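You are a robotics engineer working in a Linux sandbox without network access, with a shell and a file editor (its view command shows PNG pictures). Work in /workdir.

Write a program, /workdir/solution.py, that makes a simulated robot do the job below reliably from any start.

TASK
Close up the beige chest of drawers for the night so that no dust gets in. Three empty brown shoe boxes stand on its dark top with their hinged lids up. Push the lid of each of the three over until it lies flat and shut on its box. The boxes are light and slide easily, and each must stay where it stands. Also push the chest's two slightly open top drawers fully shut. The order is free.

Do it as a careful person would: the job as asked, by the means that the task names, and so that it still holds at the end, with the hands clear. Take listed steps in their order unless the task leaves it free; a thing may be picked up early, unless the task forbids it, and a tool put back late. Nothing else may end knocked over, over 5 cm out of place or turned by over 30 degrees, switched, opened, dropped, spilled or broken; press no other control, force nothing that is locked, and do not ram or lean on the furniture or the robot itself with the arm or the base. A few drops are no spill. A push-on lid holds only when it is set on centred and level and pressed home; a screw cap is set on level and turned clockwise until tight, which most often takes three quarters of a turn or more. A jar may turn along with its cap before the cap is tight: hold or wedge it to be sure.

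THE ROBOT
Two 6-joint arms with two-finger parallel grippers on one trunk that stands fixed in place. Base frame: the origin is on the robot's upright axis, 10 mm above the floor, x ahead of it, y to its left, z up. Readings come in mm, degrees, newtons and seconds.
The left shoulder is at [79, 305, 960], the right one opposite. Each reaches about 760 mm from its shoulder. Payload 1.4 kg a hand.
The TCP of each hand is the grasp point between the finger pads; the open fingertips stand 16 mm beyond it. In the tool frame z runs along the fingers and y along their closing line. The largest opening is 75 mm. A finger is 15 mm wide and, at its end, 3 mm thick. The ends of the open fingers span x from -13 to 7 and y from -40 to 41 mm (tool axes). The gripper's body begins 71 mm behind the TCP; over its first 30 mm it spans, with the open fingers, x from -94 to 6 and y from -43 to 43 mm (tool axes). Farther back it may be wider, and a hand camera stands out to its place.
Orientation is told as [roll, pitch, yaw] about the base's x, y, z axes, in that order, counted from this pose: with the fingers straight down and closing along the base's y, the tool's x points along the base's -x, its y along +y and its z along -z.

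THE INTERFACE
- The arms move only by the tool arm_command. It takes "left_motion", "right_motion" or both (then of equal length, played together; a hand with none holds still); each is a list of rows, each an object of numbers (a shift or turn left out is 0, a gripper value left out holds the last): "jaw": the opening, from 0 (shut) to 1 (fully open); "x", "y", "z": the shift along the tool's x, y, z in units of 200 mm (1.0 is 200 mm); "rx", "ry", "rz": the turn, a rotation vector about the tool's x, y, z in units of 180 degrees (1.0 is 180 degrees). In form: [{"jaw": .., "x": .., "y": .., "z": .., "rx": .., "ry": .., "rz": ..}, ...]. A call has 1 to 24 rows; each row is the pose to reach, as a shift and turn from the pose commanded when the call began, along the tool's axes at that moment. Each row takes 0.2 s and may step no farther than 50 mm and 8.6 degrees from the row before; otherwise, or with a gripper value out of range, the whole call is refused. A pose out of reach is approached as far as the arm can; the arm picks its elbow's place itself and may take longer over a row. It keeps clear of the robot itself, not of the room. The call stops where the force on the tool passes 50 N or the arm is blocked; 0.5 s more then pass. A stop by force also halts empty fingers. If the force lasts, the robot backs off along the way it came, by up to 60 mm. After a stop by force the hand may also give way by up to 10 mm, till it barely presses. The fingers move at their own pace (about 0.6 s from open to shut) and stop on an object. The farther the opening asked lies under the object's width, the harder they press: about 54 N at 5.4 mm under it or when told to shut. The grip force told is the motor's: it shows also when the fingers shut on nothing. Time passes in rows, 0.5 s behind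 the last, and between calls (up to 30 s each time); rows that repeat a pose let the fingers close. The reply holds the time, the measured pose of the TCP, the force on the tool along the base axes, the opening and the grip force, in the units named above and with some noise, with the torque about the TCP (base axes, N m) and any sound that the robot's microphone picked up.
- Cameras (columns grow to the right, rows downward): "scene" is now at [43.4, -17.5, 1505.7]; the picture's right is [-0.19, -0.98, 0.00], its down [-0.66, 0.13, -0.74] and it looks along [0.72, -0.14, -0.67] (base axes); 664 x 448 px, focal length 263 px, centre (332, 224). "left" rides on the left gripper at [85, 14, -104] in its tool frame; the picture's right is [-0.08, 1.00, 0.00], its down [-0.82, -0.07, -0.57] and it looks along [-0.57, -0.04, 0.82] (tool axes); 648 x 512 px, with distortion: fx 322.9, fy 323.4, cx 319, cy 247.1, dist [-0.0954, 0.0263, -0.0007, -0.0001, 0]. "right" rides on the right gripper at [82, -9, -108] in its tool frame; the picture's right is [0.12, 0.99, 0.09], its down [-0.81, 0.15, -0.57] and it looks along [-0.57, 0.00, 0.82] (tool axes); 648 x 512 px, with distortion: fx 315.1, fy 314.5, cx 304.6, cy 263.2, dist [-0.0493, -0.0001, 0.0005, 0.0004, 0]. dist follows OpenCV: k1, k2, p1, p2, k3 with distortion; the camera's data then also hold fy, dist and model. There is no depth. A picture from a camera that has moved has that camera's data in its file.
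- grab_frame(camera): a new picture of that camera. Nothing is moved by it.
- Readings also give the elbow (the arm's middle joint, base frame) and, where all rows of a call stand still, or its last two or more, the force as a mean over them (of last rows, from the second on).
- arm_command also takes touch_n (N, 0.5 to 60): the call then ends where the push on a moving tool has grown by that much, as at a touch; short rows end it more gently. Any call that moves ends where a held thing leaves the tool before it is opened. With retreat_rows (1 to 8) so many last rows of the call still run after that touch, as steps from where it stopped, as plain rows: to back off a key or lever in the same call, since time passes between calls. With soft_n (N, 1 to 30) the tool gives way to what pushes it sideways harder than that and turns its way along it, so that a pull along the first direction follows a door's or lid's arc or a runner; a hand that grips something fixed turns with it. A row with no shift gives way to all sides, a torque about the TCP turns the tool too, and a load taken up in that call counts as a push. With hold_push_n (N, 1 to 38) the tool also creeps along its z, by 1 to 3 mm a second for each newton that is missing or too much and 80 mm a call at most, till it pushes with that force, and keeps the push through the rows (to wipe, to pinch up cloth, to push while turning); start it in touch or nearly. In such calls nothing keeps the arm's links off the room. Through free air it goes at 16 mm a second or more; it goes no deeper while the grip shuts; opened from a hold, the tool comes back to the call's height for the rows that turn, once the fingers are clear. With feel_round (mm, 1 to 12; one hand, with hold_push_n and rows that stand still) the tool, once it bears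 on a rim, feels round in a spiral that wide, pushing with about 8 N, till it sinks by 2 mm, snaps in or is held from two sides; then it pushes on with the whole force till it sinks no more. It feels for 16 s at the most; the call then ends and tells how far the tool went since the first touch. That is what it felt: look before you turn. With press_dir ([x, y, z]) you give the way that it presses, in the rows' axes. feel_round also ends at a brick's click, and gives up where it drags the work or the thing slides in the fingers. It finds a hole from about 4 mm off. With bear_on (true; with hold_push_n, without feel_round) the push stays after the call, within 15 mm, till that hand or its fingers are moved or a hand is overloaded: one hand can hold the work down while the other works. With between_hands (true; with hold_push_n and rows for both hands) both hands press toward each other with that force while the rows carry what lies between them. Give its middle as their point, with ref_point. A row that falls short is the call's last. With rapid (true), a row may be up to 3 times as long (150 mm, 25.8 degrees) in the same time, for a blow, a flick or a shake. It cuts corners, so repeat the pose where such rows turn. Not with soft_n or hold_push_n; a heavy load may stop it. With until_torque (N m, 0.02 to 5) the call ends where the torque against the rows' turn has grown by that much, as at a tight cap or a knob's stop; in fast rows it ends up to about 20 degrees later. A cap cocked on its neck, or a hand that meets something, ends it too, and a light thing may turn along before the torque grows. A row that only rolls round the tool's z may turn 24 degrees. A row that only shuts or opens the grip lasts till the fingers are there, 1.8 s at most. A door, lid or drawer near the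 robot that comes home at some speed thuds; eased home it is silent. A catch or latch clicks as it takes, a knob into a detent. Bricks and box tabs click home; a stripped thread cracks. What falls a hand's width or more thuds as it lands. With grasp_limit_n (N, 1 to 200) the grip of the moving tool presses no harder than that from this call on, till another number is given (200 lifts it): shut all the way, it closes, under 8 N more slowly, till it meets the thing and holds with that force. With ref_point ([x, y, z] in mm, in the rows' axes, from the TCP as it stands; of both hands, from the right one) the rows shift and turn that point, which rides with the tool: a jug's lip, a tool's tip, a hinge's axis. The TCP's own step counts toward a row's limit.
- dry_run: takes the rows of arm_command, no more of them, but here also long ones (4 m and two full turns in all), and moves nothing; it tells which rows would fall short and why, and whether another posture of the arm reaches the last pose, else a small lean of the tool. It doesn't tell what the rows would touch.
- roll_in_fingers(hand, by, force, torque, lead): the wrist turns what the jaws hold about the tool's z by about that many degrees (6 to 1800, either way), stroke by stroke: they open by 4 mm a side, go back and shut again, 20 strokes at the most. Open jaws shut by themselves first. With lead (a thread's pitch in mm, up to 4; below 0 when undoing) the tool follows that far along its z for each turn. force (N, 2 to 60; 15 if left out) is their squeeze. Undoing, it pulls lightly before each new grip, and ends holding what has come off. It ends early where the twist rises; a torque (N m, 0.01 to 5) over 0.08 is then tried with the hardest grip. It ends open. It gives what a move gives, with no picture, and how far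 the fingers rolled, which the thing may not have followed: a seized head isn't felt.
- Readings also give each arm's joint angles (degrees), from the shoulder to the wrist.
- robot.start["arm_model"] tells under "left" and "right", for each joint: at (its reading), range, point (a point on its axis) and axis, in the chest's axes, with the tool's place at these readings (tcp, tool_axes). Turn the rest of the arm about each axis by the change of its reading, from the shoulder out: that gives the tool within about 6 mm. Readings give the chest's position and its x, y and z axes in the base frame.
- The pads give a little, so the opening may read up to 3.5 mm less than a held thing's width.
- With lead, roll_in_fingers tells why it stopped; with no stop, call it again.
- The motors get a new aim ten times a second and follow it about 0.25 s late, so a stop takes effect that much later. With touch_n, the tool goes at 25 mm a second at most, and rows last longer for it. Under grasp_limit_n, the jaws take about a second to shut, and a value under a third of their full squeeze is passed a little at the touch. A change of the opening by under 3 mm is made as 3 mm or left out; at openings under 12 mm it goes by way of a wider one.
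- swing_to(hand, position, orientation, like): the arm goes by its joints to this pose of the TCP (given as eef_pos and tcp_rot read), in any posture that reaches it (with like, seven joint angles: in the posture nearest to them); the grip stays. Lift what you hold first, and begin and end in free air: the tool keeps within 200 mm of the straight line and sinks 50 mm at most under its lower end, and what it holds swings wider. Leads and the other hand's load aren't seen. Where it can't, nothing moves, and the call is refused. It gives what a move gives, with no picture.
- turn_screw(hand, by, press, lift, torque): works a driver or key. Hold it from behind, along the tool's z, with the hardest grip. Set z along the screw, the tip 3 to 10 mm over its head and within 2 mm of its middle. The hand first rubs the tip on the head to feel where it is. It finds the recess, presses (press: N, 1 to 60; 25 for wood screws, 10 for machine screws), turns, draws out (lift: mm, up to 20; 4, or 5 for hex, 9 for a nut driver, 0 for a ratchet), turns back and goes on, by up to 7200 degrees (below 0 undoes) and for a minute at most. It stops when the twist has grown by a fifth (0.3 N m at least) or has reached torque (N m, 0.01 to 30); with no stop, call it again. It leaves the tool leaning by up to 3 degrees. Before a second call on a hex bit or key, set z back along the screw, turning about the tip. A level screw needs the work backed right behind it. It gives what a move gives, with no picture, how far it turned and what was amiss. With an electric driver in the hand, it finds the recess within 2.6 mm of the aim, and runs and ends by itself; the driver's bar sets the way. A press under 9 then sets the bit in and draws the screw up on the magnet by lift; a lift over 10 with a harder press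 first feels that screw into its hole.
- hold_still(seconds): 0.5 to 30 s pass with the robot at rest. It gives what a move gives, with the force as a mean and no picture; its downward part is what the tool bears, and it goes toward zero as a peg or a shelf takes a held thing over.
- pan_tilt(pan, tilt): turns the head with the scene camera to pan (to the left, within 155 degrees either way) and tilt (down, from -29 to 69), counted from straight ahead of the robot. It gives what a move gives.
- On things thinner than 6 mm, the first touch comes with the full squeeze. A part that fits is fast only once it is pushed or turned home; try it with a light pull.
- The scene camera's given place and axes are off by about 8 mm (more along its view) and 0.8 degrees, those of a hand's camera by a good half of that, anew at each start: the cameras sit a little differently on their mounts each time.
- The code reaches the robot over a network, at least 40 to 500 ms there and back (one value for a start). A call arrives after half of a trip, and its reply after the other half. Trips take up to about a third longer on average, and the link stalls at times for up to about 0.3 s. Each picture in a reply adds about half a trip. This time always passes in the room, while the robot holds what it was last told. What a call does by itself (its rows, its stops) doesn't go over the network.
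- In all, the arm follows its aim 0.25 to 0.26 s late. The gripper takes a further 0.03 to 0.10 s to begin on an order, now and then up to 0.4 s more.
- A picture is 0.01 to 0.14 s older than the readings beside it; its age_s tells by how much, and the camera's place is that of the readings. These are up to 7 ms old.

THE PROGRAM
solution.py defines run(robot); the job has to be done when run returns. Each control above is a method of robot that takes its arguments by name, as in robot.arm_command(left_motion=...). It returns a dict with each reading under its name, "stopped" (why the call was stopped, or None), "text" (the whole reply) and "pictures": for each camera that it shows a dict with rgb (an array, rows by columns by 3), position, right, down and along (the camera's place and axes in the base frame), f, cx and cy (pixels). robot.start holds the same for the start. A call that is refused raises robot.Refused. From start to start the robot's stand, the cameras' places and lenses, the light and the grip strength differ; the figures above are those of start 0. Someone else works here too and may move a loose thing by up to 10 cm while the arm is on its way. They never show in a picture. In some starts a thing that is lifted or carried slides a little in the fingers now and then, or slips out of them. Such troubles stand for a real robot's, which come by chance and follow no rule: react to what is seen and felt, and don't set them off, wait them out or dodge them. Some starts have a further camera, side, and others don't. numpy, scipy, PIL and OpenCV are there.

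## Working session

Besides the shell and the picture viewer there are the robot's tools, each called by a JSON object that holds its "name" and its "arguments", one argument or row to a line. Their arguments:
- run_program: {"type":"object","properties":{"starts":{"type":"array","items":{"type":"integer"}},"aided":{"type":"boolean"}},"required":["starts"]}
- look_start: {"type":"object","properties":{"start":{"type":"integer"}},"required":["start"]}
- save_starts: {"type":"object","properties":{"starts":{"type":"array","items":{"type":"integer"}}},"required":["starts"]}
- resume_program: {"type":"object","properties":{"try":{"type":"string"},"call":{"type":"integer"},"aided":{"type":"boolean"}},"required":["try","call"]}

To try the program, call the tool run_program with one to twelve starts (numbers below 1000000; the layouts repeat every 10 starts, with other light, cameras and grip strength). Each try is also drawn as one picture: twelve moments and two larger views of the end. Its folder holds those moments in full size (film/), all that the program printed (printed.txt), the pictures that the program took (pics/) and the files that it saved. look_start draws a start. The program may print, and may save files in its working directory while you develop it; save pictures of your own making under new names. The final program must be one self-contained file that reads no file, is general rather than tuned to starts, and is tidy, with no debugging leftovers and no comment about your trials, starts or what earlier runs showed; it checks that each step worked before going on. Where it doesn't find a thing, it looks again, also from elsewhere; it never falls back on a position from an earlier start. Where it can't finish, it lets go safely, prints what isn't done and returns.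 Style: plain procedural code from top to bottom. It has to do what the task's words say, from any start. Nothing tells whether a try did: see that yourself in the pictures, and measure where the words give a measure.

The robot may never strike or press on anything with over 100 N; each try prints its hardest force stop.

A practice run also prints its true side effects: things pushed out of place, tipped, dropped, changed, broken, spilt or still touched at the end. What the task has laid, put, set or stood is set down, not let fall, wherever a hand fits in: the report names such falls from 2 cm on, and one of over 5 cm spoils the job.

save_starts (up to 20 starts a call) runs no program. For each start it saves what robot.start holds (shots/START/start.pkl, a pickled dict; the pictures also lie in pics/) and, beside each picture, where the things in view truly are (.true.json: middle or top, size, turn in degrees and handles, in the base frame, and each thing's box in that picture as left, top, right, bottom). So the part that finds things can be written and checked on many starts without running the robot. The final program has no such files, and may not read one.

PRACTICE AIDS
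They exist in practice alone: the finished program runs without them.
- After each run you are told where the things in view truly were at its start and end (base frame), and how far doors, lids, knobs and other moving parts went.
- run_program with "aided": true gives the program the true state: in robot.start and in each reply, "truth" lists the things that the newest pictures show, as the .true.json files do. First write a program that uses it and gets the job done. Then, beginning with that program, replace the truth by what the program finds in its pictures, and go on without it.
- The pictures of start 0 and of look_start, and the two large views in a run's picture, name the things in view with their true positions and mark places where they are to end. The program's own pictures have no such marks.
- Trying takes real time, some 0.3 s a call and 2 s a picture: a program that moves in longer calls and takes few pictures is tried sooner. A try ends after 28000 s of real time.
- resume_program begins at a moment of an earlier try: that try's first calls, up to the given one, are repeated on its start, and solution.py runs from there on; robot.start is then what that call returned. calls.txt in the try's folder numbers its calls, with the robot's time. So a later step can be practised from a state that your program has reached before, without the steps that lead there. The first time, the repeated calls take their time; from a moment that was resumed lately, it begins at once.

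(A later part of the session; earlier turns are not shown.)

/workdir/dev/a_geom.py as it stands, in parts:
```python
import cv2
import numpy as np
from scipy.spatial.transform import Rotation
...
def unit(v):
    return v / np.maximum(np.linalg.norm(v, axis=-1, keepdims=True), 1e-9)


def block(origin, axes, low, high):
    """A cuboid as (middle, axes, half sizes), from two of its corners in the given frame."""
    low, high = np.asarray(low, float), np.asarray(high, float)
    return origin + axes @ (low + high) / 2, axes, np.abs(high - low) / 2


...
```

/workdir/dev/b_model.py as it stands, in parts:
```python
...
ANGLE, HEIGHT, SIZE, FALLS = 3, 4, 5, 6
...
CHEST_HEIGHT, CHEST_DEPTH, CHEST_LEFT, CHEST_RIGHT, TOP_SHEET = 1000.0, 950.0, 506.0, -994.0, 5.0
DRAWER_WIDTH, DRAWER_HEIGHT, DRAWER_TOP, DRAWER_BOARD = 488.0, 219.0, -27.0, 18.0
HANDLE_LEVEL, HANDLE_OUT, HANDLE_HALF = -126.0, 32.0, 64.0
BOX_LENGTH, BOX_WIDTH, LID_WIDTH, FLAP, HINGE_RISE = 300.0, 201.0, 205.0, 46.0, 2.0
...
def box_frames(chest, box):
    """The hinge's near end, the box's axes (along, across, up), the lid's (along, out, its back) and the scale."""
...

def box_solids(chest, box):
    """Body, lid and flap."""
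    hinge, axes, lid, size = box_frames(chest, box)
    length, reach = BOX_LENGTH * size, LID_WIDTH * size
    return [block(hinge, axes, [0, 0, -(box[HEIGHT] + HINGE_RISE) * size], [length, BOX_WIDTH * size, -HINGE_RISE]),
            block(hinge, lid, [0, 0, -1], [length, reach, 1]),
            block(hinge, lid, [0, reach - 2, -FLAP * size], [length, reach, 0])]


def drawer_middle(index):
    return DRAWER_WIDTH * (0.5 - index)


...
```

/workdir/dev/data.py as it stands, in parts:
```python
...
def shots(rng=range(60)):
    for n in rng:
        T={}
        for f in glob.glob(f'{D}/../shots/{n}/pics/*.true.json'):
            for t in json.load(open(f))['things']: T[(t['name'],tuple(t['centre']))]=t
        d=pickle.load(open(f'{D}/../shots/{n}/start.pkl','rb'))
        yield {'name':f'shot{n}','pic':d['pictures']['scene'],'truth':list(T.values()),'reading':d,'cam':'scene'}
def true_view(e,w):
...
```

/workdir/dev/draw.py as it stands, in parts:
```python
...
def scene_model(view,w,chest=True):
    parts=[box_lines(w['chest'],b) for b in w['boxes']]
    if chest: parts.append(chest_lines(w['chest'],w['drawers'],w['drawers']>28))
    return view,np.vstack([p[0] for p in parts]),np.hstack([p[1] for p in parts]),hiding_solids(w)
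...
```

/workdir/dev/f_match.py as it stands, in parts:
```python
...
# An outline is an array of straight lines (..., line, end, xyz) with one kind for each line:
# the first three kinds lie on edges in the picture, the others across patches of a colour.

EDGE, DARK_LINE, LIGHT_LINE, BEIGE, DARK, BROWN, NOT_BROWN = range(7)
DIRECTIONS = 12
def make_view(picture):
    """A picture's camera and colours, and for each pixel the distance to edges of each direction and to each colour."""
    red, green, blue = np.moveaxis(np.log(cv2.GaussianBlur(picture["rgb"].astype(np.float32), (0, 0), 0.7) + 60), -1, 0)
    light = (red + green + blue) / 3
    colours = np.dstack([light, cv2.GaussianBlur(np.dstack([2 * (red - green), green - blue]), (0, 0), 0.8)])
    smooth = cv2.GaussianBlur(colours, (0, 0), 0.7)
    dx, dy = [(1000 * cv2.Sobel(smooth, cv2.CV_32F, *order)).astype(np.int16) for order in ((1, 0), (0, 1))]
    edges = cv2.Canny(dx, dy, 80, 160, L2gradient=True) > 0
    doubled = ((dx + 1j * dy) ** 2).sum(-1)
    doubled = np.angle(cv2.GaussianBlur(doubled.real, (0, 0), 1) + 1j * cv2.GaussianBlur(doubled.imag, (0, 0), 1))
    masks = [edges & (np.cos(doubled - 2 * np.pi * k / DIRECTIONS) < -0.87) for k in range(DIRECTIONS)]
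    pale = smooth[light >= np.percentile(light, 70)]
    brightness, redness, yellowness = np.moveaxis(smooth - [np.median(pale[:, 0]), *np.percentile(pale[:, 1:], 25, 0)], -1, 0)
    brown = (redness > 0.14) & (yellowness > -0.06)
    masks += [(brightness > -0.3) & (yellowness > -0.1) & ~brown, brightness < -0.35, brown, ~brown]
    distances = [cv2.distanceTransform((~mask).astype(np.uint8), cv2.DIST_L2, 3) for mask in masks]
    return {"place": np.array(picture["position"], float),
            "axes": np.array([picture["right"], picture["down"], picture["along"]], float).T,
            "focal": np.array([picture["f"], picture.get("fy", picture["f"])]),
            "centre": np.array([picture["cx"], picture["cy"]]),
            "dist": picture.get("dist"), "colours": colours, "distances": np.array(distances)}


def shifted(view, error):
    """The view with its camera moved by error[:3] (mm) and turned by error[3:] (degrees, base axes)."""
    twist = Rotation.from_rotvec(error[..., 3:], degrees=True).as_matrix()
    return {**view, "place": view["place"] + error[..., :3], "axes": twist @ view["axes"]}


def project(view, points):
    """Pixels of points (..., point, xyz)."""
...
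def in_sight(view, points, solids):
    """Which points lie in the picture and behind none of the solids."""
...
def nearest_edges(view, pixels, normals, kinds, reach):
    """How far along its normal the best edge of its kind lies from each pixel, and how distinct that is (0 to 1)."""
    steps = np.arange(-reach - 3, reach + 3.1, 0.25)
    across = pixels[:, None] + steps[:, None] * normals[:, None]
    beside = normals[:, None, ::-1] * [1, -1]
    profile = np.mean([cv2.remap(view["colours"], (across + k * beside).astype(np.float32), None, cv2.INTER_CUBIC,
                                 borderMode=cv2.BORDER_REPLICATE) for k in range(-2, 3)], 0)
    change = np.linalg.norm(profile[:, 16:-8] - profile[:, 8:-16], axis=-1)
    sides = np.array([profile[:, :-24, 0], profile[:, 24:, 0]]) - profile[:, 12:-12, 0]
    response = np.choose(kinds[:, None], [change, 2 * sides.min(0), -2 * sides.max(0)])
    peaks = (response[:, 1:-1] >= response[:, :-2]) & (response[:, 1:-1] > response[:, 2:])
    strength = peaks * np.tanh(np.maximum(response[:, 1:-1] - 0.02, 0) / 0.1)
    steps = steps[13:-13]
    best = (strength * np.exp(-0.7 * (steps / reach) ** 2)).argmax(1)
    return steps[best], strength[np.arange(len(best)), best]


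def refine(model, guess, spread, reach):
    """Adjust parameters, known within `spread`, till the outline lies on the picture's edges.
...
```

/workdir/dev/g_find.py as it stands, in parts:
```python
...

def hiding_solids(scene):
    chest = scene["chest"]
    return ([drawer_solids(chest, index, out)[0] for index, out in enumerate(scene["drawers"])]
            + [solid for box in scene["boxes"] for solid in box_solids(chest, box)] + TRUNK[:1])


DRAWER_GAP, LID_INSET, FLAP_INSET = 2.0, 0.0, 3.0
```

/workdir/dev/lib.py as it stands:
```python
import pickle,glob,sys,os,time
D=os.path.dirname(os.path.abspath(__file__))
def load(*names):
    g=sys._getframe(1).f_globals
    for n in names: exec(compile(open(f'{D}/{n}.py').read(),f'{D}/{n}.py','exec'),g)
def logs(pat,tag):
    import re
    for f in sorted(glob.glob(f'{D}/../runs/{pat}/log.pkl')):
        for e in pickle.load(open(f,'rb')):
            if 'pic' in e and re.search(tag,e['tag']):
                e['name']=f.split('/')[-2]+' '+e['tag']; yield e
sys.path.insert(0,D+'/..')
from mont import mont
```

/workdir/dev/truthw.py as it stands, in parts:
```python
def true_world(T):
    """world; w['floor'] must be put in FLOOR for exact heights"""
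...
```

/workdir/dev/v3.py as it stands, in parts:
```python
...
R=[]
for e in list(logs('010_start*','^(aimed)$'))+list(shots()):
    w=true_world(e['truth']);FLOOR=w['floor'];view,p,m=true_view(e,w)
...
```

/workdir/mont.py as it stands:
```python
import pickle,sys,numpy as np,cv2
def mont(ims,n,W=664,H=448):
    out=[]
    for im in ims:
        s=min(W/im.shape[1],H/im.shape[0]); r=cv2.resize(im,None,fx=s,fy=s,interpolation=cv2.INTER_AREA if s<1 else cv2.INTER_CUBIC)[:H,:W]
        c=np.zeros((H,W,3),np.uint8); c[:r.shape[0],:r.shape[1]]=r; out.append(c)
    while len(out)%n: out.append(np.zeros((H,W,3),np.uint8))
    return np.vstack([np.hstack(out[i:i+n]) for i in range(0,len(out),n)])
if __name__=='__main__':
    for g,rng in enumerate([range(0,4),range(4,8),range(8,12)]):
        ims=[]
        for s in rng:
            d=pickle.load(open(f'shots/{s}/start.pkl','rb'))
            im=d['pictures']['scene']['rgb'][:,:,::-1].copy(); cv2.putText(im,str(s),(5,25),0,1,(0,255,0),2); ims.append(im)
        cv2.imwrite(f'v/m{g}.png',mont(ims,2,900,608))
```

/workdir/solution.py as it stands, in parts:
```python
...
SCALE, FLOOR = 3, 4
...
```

View /workdir/v/a.png

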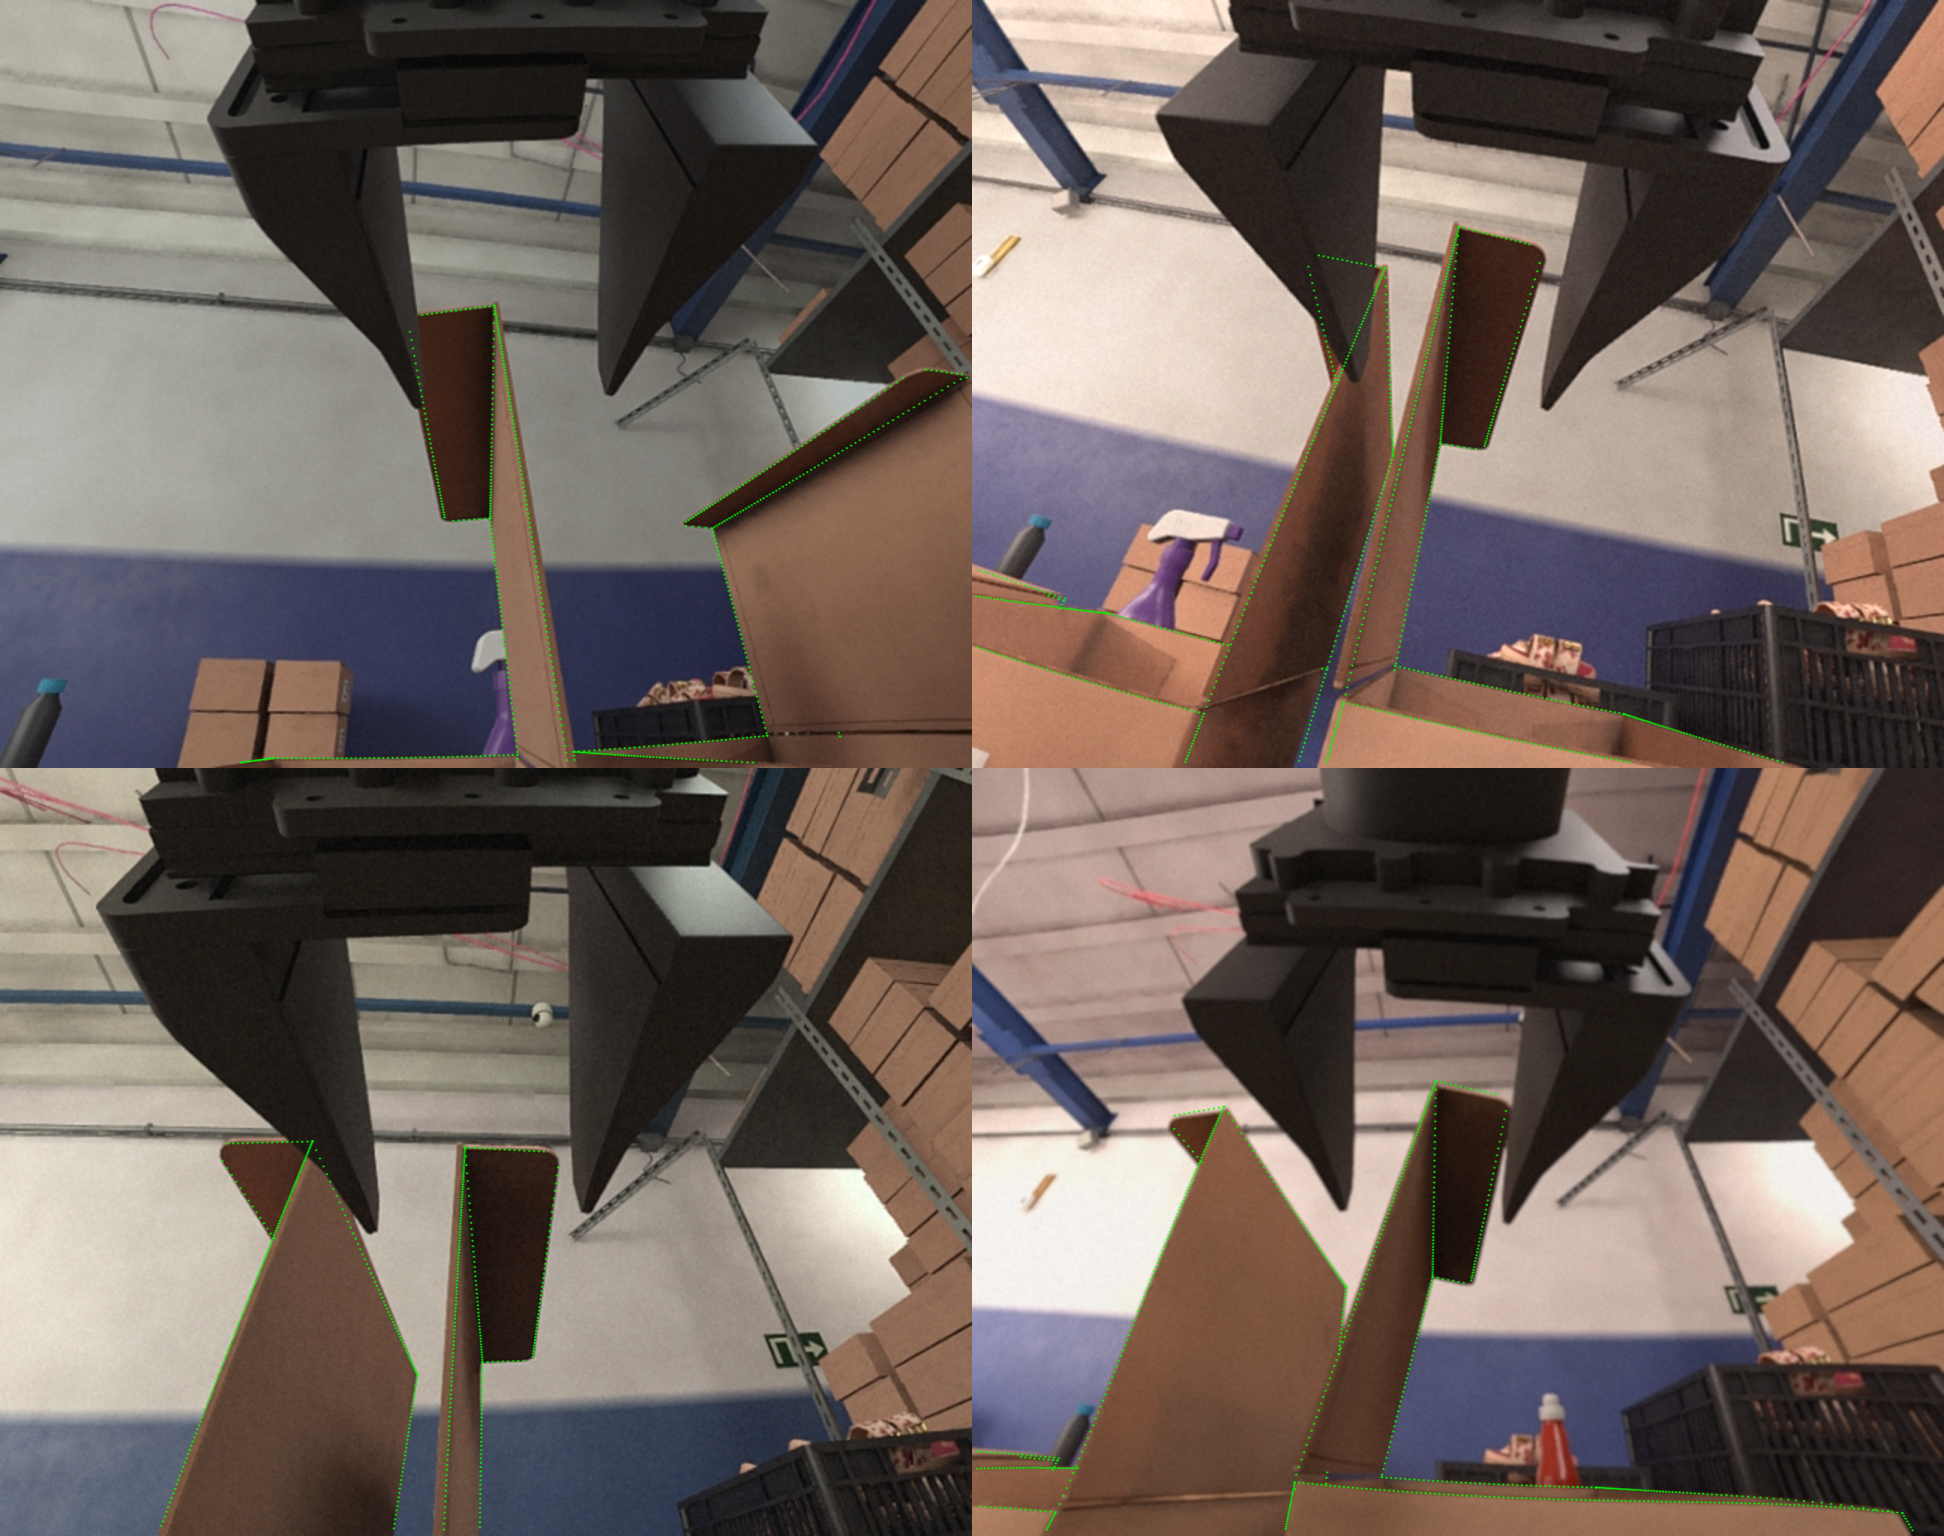

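```bash
cd /workdir/dev; cat > v5.py <<'E'
from lib import *
load('a_geom','b_model','c_arm','f_match','g_find','truthw','draw','data')
ims=[]
for e in list(logs('010_start0','^(lpre[12])'))+list(logs('010_start7','^(lpre[12])')):
    w=true_world(e['truth']);FLOOR=w['floor'];view,p,m=true_view(e,w);v=shifted(view,p)
    hinge,axes,lid,s=box_frames(w['chest'],w['boxes'][int(e['tag'][-1])])
    for P in (hinge+lid@[0,205,-20],hinge+lid@[300,205,-20],hinge):
        u=project(v,P[None])[0]
        ims.append(cv2.getRectSubPix(np.ascontiguousarray(e['pic']['rgb'][:,:,::-1]),(100,75),tuple(u.round()))[::-1,::-1])
cv2.imwrite('../v/a.png',mont(ims,3,400,300))
E
python v5.py
```

```text
(no output)
```

View /workdir/v/a.png

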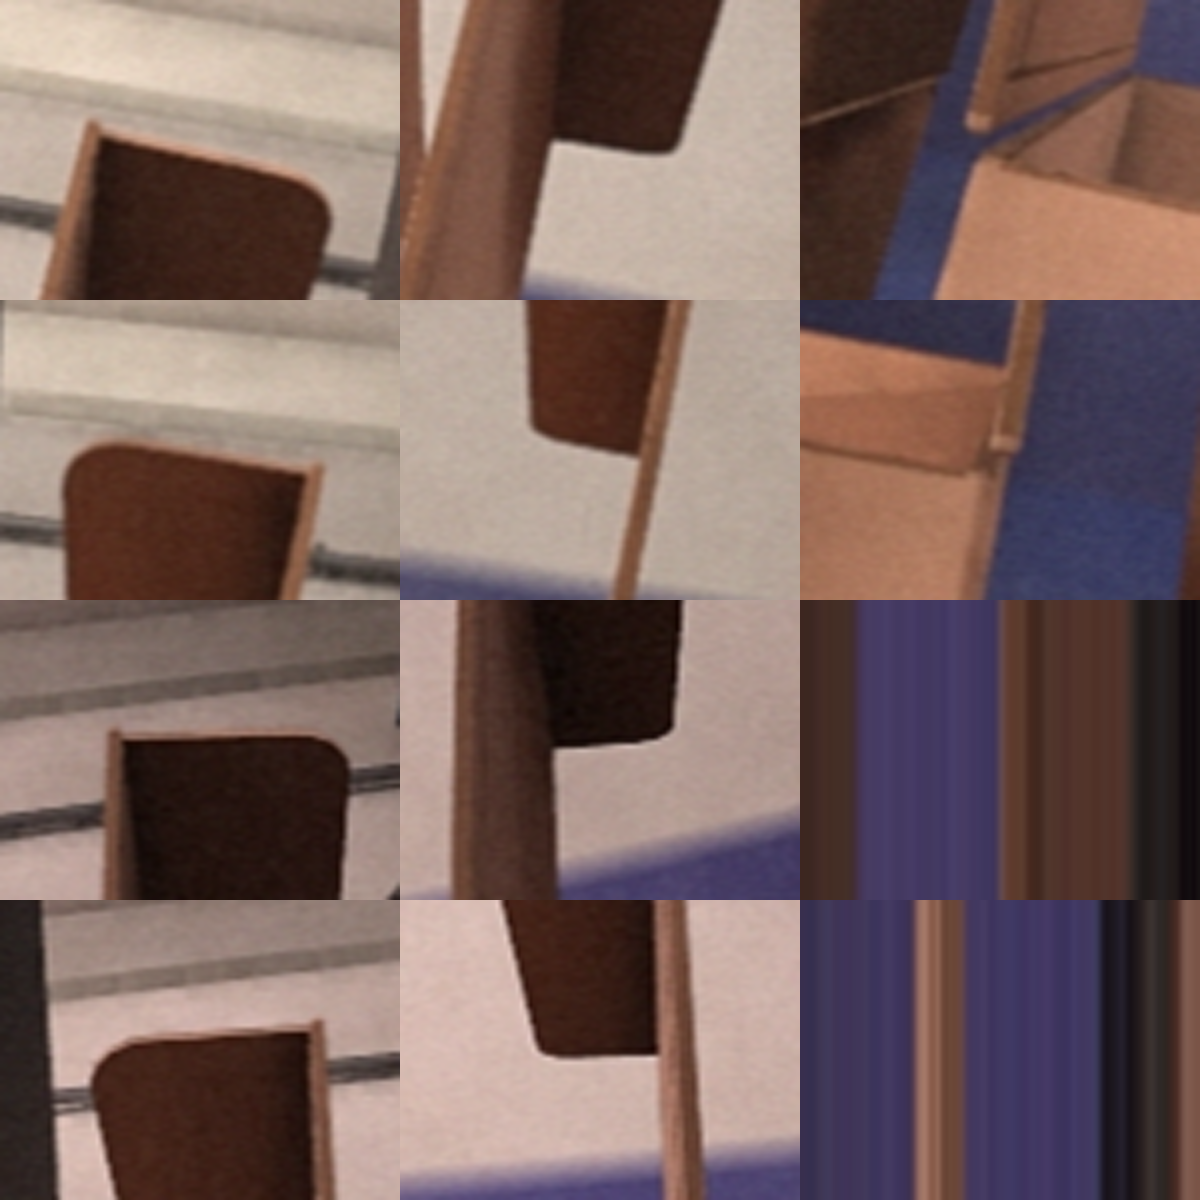

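```bash
cd /workdir/dev; python - <<'E'
s=open('f_match.py').read()
s=s.replace("""# the first three kinds lie on edges in the picture, the others across patches of a colour.

EDGE, DARK_LINE, LIGHT_LINE, BEIGE, DARK, BROWN, NOT_BROWN = range(7)""","""# the first four kinds lie on edges in the picture, the others across patches of a colour.

EDGE, DARK_LINE, LIGHT_LINE, BROWN_BORDER, BEIGE, DARK, BROWN, NOT_BROWN = range(8)""")
s=s.replace('''"dist": picture.get("dist"), "colours": colours, "distances"''','''"dist": picture.get("dist"),
            "colours": np.dstack([colours, np.clip(redness / 0.26, 0, 1)]).astype(np.float32),
            "distances"''')
s=s.replace("""    change = np.linalg.norm(profile[:, 16:-8] - profile[:, 8:-16], axis=-1)
""","""    change = profile[:, 16:-8] - profile[:, 8:-16]
    contrast = np.linalg.norm(change[..., :3], axis=-1)
""").replace("[change, 2 * sides.min(0), -2 * sides.max(0)]","[contrast, 2 * sides.min(0), -2 * sides.max(0), 3 * contrast * change[..., 3]]")
open('f_match.py','w').write(s)
s=open('b_model.py').read()
a=s.index("def box_solids");b=s.index("def drawer_middle")
s=s[:a]+'''def box_solids(chest, box):
    """Body, lid and flap."""
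    hinge, axes, lid, size = box_frames(chest, box)
    corners = size * np.array([[[BI, BW0, -box[HEIGHT] - HINGE_RISE], [BOX_LENGTH-BI, BW1, -RIM]],
                               [[LID_INSET, 0, LB-CARD], [BOX_LENGTH-LID_INSET, LID_WIDTH, LB]],
                               [[FLAP_INSET, LID_WIDTH - FC, -FLAP], [BOX_LENGTH - FLAP_INSET, LID_WIDTH, 0]]])
    return [block(hinge, frame, *pair) for frame, pair in zip((axes, lid, lid), corners)]
BI,BW0,BW1,RIM,LB,CARD,FC=0.,0.,201.,2.,1.2,2.4,2.4


'''+s[b:]
open('b_model.py','w').write(s)
s=open('g_find.py').read()
s=s.replace("def hiding_solids",'''def borders(view, solids):
    """The cuboids' edges. Those that bound a cuboid as the camera sees it run clockwise and are brown borders."""
    lines, kinds = [], []
    for middle, axes, half in solids:
        eye = (view["place"] - middle) @ axes
        for k, a, b in itertools.product(range(3), (-1, 1), (-1, 1)):
            i, j = (k + 1) % 3, (k + 2) % 3
            first, second = a * eye[i] > half[i], b * eye[j] > half[j]
            centre = middle + a * half[i] * axes[:, i] + b * half[j] * axes[:, j]
            run = np.cross(a * axes[:, i], b * axes[:, j]) * half[k] * (-1 if first else 1)
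            lines.append([centre - run, centre + run])
            kinds.append(BROWN if first == second else BROWN_BORDER)
    return np.array(lines), np.array(kinds)


def hiding_solids''')
open('g_find.py','w').write(s)
s=open('a_geom.py').read()
s=s.replace("import cv2\n","import itertools\n\nimport cv2\n")
open('a_geom.py','w').write(s)
E
cat > ba.py <<'E'
from lib import *
load('a_geom','b_model','c_arm','f_match','g_find','truthw','draw','data')
G=globals()
hand=sys.argv[1]=='hand'
if hand:
    names='BI BW0 BW1 RIM LB CARD FC LID_INSET FLAP_INSET LID_WIDTH FLAP'.split()
    E=list(logs(sys.argv[2],sys.argv[3]))
else:
    names='CHEST_LEFT CHEST_RIGHT TOP_SHEET DRAWER_HEIGHT DRAWER_TOP DRAWER_BOARD HANDLE_OUT HANDLE_LEVEL DRAWER_GAP LID_WIDTH FLAP LID_INSET FLAP_INSET BOX_WIDTH BOX_LENGTH HINGE_RISE'.split()
    E=list(logs('010_start*','^(aimed|l1|first|d1)$'))+list(shots(range(30)))
def model(e,p):
    w=true_world(e['truth']);G['FLOOR']=w['floor'];v=shifted(e['view'],p)
    if not hand: return scene_model(v,w)
    S=[s for b in w['boxes'] for s in box_solids(w['chest'],b)]
    return v,*borders(v,S),S
for e in E:
    w=true_world(e['truth']);FLOOR=w['floor'];e['view'],e['p'],m=true_view(e,w);del e['view']['distances']
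    if hand:
        e['p'],m=refine(lambda p:model(e,p),e['p'],[30]*3+[5]*3,10)
    e['m']=m
print([round(float(e['m']),2) for e in E])
E=[e for e in E if e['m']>.4]
base=np.array([G[n] for n in names])
for it in range(5):
    Hs=np.eye(len(names))/4;gs=-(np.array([G[n] for n in names])-base)/4;res=[]
    for e in E:
        e['p'],m=refine(lambda p:model(e,p),e['p'],[30]*3+[5]*3,3)
        view,lines,kinds,solids=model(e,e['p'])
        run=project(view,lines[:,1])-project(view,lines[:,0])
        counts=np.clip(np.linalg.norm(run,axis=-1)/4,2,40).astype(int)*(kinds<BEIGE)
        which=np.repeat(np.arange(len(lines)),counts);share=np.hstack([(np.arange(n)+.5)/n for n in counts if n])[:,None]
        seen=in_sight(view,lines[which,0]*(1-share)+lines[which,1]*share,solids);which,share=which[seen],share[seen]
        def px(p):
            v,l,_,_=model(e,p);return project(v,l[which,0]*(1-share)+l[which,1]*share)
        P=px(e['p']);N=unit(run[which,::-1]*[1,-1])
        J=[((px(e['p']+d)-P)*N).sum(1)/.01 for d in np.eye(6)*.01]
        for n in names:
            G[n]+=.01;J.append(((px(e['p'])-P)*N).sum(1)/.01);G[n]-=.01
        J=np.array(J);off,st=nearest_edges(view,P,N,kinds[which],3)
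        W=J*st/(1+(off/1.5)**2)**2;H=W@J.T;g=W@off;K=H[6:,:6]@np.linalg.inv(H[:6,:6]+1e-3*np.eye(6))
        Hs+=H[6:,6:]-K@H[:6,6:];gs+=g[6:]-K@g[:6];res+=list(abs(off[st>.3]))
    d=np.linalg.solve(Hs,gs)
    for n,x in zip(names,d): G[n]+=x*1.3
    print(np.mean(res),' '.join(f'{n}={G[n]:.1f}' for n in names))
print(np.sqrt(np.diag(np.linalg.inv(Hs))))
if hand:
    for e in E: print(e['name'],e['cam'],e['p'],round(e['m'],2))
E
(python ba.py scene > /tmp/ba_s.txt 2>&1 &) ; python ba.py hand '010*' '^(lpre|lout)'; sleep 20; cat /tmp/ba_s.txt
```

```text
[0.18, 0.12, 0.07, 0.09, 0.09, 0.14, 0.07, 0.12, 0.12, 0.27, 0.34, 0.09, 0.11, 0.16, 0.1, 0.13, 0.04, 0.2, 0.05, 0.1, 0.16, 0.18, 0.12, 0.08, 0.12, 0.17, 0.17, 0.15, 0.23, 0.25, 0.05, 0.1, 0.1, 0.11, 0.12, 0.15, 0.34, 0.03, 0.1, 0.13, 0.08, 0.25, 0.09, 0.12, 0.15, 0.09, 0.08, 0.16]
nan BI=0.0 BW0=0.0 BW1=201.0 RIM=2.0 LB=1.2 CARD=2.4 FC=2.4 LID_INSET=0.0 FLAP_INSET=3.0 LID_WIDTH=205.0 FLAP=46.0
nan BI=0.0 BW0=0.0 BW1=201.0 RIM=2.0 LB=1.2 CARD=2.4 FC=2.4 LID_INSET=0.0 FLAP_INSET=3.0 LID_WIDTH=205.0 FLAP=46.0
nan BI=0.0 BW0=0.0 BW1=201.0 RIM=2.0 LB=1.2 CARD=2.4 FC=2.4 LID_INSET=0.0 FLAP_INSET=3.0 LID_WIDTH=205.0 FLAP=46.0
nan BI=0.0 BW0=0.0 BW1=201.0 RIM=2.0 LB=1.2 CARD=2.4 FC=2.4 LID_INSET=0.0 FLAP_INSET=3.0 LID_WIDTH=205.0 FLAP=46.0
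nan BI=0.0 BW0=0.0 BW1=201.0 RIM=2.0 LB=1.2 CARD=2.4 FC=2.4 LID_INSET=0.0 FLAP_INSET=3.0 LID_WIDTH=205.0 FLAP=46.0
[2. 2. 2. 2. 2. 2. 2. 2. 2. 2. 2.]
numpy/_core/fromnumeric.py:3860: RuntimeWarning: Mean of empty slice.
  return _methods._mean(a, axis=axis, dtype=dtype,
numpy/_core/_methods.py:144: RuntimeWarning: invalid value encountered in scalar divide
  ret = ret.dtype.type(ret / rcount)
```

```bash
cd /workdir/dev; cat /tmp/ba_s.txt; sed -i 's/half\[k\] \* (-1 if first else 1)/half[k] * (1 if first else -1)/; s/run clockwise and/run anticlockwise and/' g_find.py; export OMP_NUM_THREADS=1 OPENBLAS_NUM_THREADS=1; time python ba.py hand '010*' '^(lpre|lout)'; cat /tmp/ba_s.txt
```

```text
[0.93, 0.94, 0.94, 0.91, 0.9, 0.9, 0.91, 0.9, 0.88, 0.87, 0.85, 0.9, 0.94, 0.94, 0.95, 0.94, 0.94, 0.94, 0.93, 0.95, 0.96, 0.97, 0.96, 0.95, 0.88, 0.88, 0.93, 0.9, 0.87, 0.88, 0.89, 0.84, 0.87, 0.78, 0.87, 0.88, 0.86, 0.94, 0.89, 0.79, 0.82, 0.85, 0.91, 0.81, 0.89, 0.87, 0.83, 0.87, 0.91, 0.84, 0.82, 0.91, 0.87, 0.8, 0.9, 0.89, 0.83, 0.92, 0.86, 0.82, 0.76, 0.88]
0.5587431184100028 CHEST_LEFT=507.0 CHEST_RIGHT=-997.2 TOP_SHEET=5.5 DRAWER_HEIGHT=222.7 DRAWER_TOP=-32.7 DRAWER_BOARD=19.6 HANDLE_OUT=29.3 HANDLE_LEVEL=-131.1 DRAWER_GAP=2.2 LID_WIDTH=205.3 FLAP=51.2 LID_INSET=-2.4 FLAP_INSET=0.6 BOX_WIDTH=201.8 BOX_LENGTH=300.2 HINGE_RISE=1.3
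0.33836444984533803 CHEST_LEFT=507.3 CHEST_RIGHT=-996.9 TOP_SHEET=5.0 DRAWER_HEIGHT=222.6 DRAWER_TOP=-32.6 DRAWER_BOARD=20.0 HANDLE_OUT=29.1 HANDLE_LEVEL=-131.1 DRAWER_GAP=1.7 LID_WIDTH=205.4 FLAP=51.5 LID_INSET=-2.6 FLAP_INSET=0.9 BOX_WIDTH=202.0 BOX_LENGTH=300.7 HINGE_RISE=1.0
0.3322691642439186 CHEST_LEFT=507.3 CHEST_RIGHT=-996.9 TOP_SHEET=5.0 DRAWER_HEIGHT=222.7 DRAWER_TOP=-32.6 DRAWER_BOARD=20.0 HANDLE_OUT=29.1 HANDLE_LEVEL=-131.0 DRAWER_GAP=1.7 LID_WIDTH=205.4 FLAP=51.5 LID_INSET=-2.7 FLAP_INSET=1.0 BOX_WIDTH=202.1 BOX_LENGTH=300.6 HINGE_RISE=0.9
0.3324210197059744 CHEST_LEFT=507.3 CHEST_RIGHT=-997.0 TOP_SHEET=5.0 DRAWER_HEIGHT=222.7 DRAWER_TOP=-32.6 DRAWER_BOARD=20.0 HANDLE_OUT=29.1 HANDLE_LEVEL=-131.0 DRAWER_GAP=1.7 LID_WIDTH=205.4 FLAP=51.5 LID_INSET=-2.7 FLAP_INSET=1.0 BOX_WIDTH=202.1 BOX_LENGTH=300.6 HINGE_RISE=0.9
0.33222782387900424 CHEST_LEFT=507.3 CHEST_RIGHT=-996.9 TOP_SHEET=5.0 DRAWER_HEIGHT=222.7 DRAWER_TOP=-32.7 DRAWER_BOARD=20.1 HANDLE_OUT=29.1 HANDLE_LEVEL=-131.0 DRAWER_GAP=1.7 LID_WIDTH=205.4 FLAP=51.5 LID_INSET=-2.7 FLAP_INSET=1.0 BOX_WIDTH=202.1 BOX_LENGTH=300.6 HINGE_RISE=0.9
[0.23 0.37 0.22 0.2  0.87 0.51 0.15 0.2  0.25 0.09 0.06 0.08 0.2  0.06 0.12 0.07]
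[0.42, 0.54, 0.46, 0.78, 0.4, 0.54, 0.46, 0.6, 0.67, 0.76, 0.72, 0.61, 0.45, 0.64, 0.52, 0.69, 0.65, 0.38, 0.45, 0.57, 0.61, 0.81, 0.47, 0.49, 0.58, 0.68, 0.6, 0.77, 0.71, 0.63, 0.49, 0.65, 0.59, 0.64, 0.43, 0.47, 0.47, 0.82, 0.64, 0.68, 0.5, 0.61, 0.48, 0.63, 0.56, 0.66, 0.59, 0.5]
0.5694970365492262 BI=-0.6 BW0=0.4 BW1=200.9 RIM=2.6 LB=0.9 CARD=2.5 FC=2.0 LID_INSET=0.3 FLAP_INSET=3.1 LID_WIDTH=204.8 FLAP=47.9
0.5388038725796377 BI=-1.6 BW0=0.7 BW1=200.7 RIM=2.9 LB=0.7 CARD=2.7 FC=1.1 LID_INSET=0.1 FLAP_INSET=2.4 LID_WIDTH=204.5 FLAP=49.8
0.4519604792282558 BI=-2.0 BW0=0.8 BW1=200.6 RIM=3.0 LB=0.6 CARD=2.8 FC=1.0 LID_INSET=0.1 FLAP_INSET=2.3 LID_WIDTH=204.4 FLAP=50.5
0.4394368932038835 BI=-2.2 BW0=0.8 BW1=200.4 RIM=3.1 LB=0.5 CARD=2.7 FC=1.0 LID_INSET=0.1 FLAP_INSET=2.3 LID_WIDTH=204.3 FLAP=50.7
0.43730090902027813 BI=-2.2 BW0=0.8 BW1=200.3 RIM=3.2 LB=0.5 CARD=2.7 FC=1.0 LID_INSET=0.1 FLAP_INSET=2.3 LID_WIDTH=204.2 FLAP=50.7
[0.21 0.1  0.16 0.07 0.04 0.06 0.17 0.13 0.15 0.14 0.07]
010_start0 lpre0 left [-5.67  2.57  6.47  1.45 -0.81 -1.04] 0.42
010_start0 lout0 left [-7.48  6.03  0.61  1.86 -1.81 -1.79] 0.54
010_start0 lpre2 right [ 2.05 -6.3  -9.25 -0.71  3.03 -1.66] 0.46
010_start0 lout2 right [12.97  1.67 -6.22  2.13  2.85 -1.61] 0.78
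010_start0 lout1 right [ 5.63  1.11 -1.22 -2.43  2.24 -2.31] 0.54
010_start11 lpre0 left [-1.08 -9.46 11.12 -4.81 -1.29  0.76] 0.46
010_start11 lout0 left [-4.36  6.28 14.72 -4.68 -1.46 -0.92] 0.6
010_start11 lpre2 left [-14.17 -16.87  -8.35  -5.88  -2.25   1.18] 0.67
010_start11 lout2 left [ -9.32 -13.34  -9.59  -6.06  -0.45   0.65] 0.76
010_start11 lpre1 left [ -2.53 -13.11  13.56  -5.79  -0.28   0.75] 0.72
010_start11 lout1 left [ 0.16  0.95 21.4  -5.17 -0.62  0.49] 0.61
010_start13 lpre0 left [-16.89   3.46  -0.14   0.3   -0.01   0.66] 0.45
010_start13 lout0 left [-15.27   0.04  -2.58   0.25  -0.42  -0.43] 0.64
010_start13 lpre2 left [-22.2   -3.39  -7.28   0.14  -0.35   0.81] 0.52
010_start13 lout2 left [-18.4    2.72  -5.15   0.2   -0.32   0.96] 0.69
010_start13 lpre1 left [-14.89  -1.29  -3.81  -0.19   0.51   0.78] 0.65
010_start15 lpre0 left [-18.21   8.     5.77  -0.28  -2.89  -0.26] 0.45
010_start15 lout0 left [-20.64   2.77   0.36   0.5   -2.43  -0.05] 0.57
010_start15 lpre2 left [-27.86  -9.58  -8.17  -4.65  -2.94   0.57] 0.61
010_start15 lout2 left [-27.79   2.19  -3.82  -4.74  -1.08  -0.1 ] 0.81
010_start15 lpre1 left [-22.33  -0.79   2.32  -3.9   -3.03  -0.13] 0.47
010_start15 lout1 left [-20.92  -0.31   8.96  -2.62  -3.57  -0.13] 0.49
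010_start4 lpre0 left [-5.16  0.24 15.46 -1.06 -1.56 -0.57] 0.58
010_start4 lout0 left [-4.79  6.83 11.05 -0.88 -1.58 -0.09] 0.68
010_start4 lpre2 left [-7.99 -7.07 11.24 -1.96 -1.53 -0.26] 0.6
010_start4 lout2 left [ -5.93 -10.55   1.49  -1.94  -0.99  -1.02] 0.77
010_start4 lpre1 left [-4.43 -2.52 12.13 -1.6  -1.78 -0.76] 0.71
010_start4 lout1 left [-3.63  7.11 13.75 -1.65 -1.93 -0.07] 0.63
010_start6 lpre0 left [ 1.8  12.08  1.34  3.45  0.1  -1.31] 0.49
010_start6 lout0 left [ 0.78  9.09 -8.73  3.35 -0.5  -1.81] 0.65
010_start6 lpre2 right [ 12.73 -15.37 -24.59  -9.99   0.75  -0.24] 0.59
010_start6 lout2 right [ 14.36  -7.52 -31.98  -9.17   2.32   0.16] 0.64
010_start6 lpre1 left [  1.7    9.7  -15.34   4.8   -2.3   -1.35] 0.43
010_start6 lout1 left [ 3.15  7.29 -7.89  4.53 -0.09 -1.41] 0.47
010_start7 lpre0 right [4.49 0.93 7.96 0.68 0.01 0.  ] 0.48
010_start7 lout0 right [-2.76 15.44  0.53  0.71  0.13 -2.21] 0.82
010_start7 lpre2 right [ 0.07 -5.17  2.48  4.03 -0.31  0.14] 0.64
010_start7 lout2 right [ 2.82 -8.86  1.75  4.16 -0.51 -0.23] 0.68
010_start7 lpre1 right [ -6.08   2.82 -15.72   4.05  -1.33  -0.48] 0.5
010_start7 lout1 right [ 3.58  7.85 -0.19  2.69  1.4   0.31] 0.61
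010_start9 lpre0 left [-4.51 -4.56 10.55 -2.79 -2.67  0.53] 0.48
010_start9 lout0 left [-6.23  0.75  9.82 -0.37 -3.69 -0.24] 0.63
010_start9 lpre2 right [  2.72  -8.88 -11.45  -1.1    2.66   0.25] 0.56
010_start9 lout2 right [  2.29   0.2  -12.62   1.42   3.59   0.77] 0.66
010_start9 lpre1 right [  9.39  -5.76 -20.44  -1.68   0.36   0.44] 0.59
010_start9 lout1 right [11.85 -6.83 -5.75 -2.35  1.19  0.4 ] 0.5
[0.93, 0.94, 0.94, 0.91, 0.9, 0.9, 0.91, 0.9, 0.88, 0.87, 0.85, 0.9, 0.94, 0.94, 0.95, 0.94, 0.94, 0.94, 0.93, 0.95, 0.96, 0.97, 0.96, 0.95, 0.88, 0.88, 0.93, 0.9, 0.87, 0.88, 0.89, 0.84, 0.87, 0.78, 0.87, 0.88, 0.86, 0.94, 0.89, 0.79, 0.82, 0.85, 0.91, 0.81, 0.89, 0.87, 0.83, 0.87, 0.91, 0.84, 0.82, 0.91, 0.87, 0.8, 0.9, 0.89, 0.83, 0.92, 0.86, 0.82, 0.76, 0.88]
0.5587431184100028 CHEST_LEFT=507.0 CHEST_RIGHT=-997.2 TOP_SHEET=5.5 DRAWER_HEIGHT=222.7 DRAWER_TOP=-32.7 DRAWER_BOARD=19.6 HANDLE_OUT=29.3 HANDLE_LEVEL=-131.1 DRAWER_GAP=2.2 LID_WIDTH=205.3 FLAP=51.2 LID_INSET=-2.4 FLAP_INSET=0.6 BOX_WIDTH=201.8 BOX_LENGTH=300.2 HINGE_RISE=1.3
0.33836444984533803 CHEST_LEFT=507.3 CHEST_RIGHT=-996.9 TOP_SHEET=5.0 DRAWER_HEIGHT=222.6 DRAWER_TOP=-32.6 DRAWER_BOARD=20.0 HANDLE_OUT=29.1 HANDLE_LEVEL=-131.1 DRAWER_GAP=1.7 LID_WIDTH=205.4 FLAP=51.5 LID_INSET=-2.6 FLAP_INSET=0.9 BOX_WIDTH=202.0 BOX_LENGTH=300.7 HINGE_RISE=1.0
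0.3322691642439186 CHEST_LEFT=507.3 CHEST_RIGHT=-996.9 TOP_SHEET=5.0 DRAWER_HEIGHT=222.7 DRAWER_TOP=-32.6 DRAWER_BOARD=20.0 HANDLE_OUT=29.1 HANDLE_LEVEL=-131.0 DRAWER_GAP=1.7 LID_WIDTH=205.4 FLAP=51.5 LID_INSET=-2.7 FLAP_INSET=1.0 BOX_WIDTH=202.1 BOX_LENGTH=300.6 HINGE_RISE=0.9
0.3324210197059744 CHEST_LEFT=507.3 CHEST_RIGHT=-997.0 TOP_SHEET=5.0 DRAWER_HEIGHT=222.7 DRAWER_TOP=-32.6 DRAWER_BOARD=20.0 HANDLE_OUT=29.1 HANDLE_LEVEL=-131.0 DRAWER_GAP=1.7 LID_WIDTH=205.4 FLAP=51.5 LID_INSET=-2.7 FLAP_INSET=1.0 BOX_WIDTH=202.1 BOX_LENGTH=300.6 HINGE_RISE=0.9
0.33222782387900424 CHEST_LEFT=507.3 CHEST_RIGHT=-996.9 TOP_SHEET=5.0 DRAWER_HEIGHT=222.7 DRAWER_TOP=-32.7 DRAWER_BOARD=20.1 HANDLE_OUT=29.1 HANDLE_LEVEL=-131.0 DRAWER_GAP=1.7 LID_WIDTH=205.4 FLAP=51.5 LID_INSET=-2.7 FLAP_INSET=1.0 BOX_WIDTH=202.1 BOX_LENGTH=300.6 HINGE_RISE=0.9
[0.23 0.37 0.22 0.2  0.87 0.51 0.15 0.2  0.25 0.09 0.06 0.08 0.2  0.06 0.12 0.07]
real	1m24.268s
user	1m23.956s
sys	0m0.344s
```

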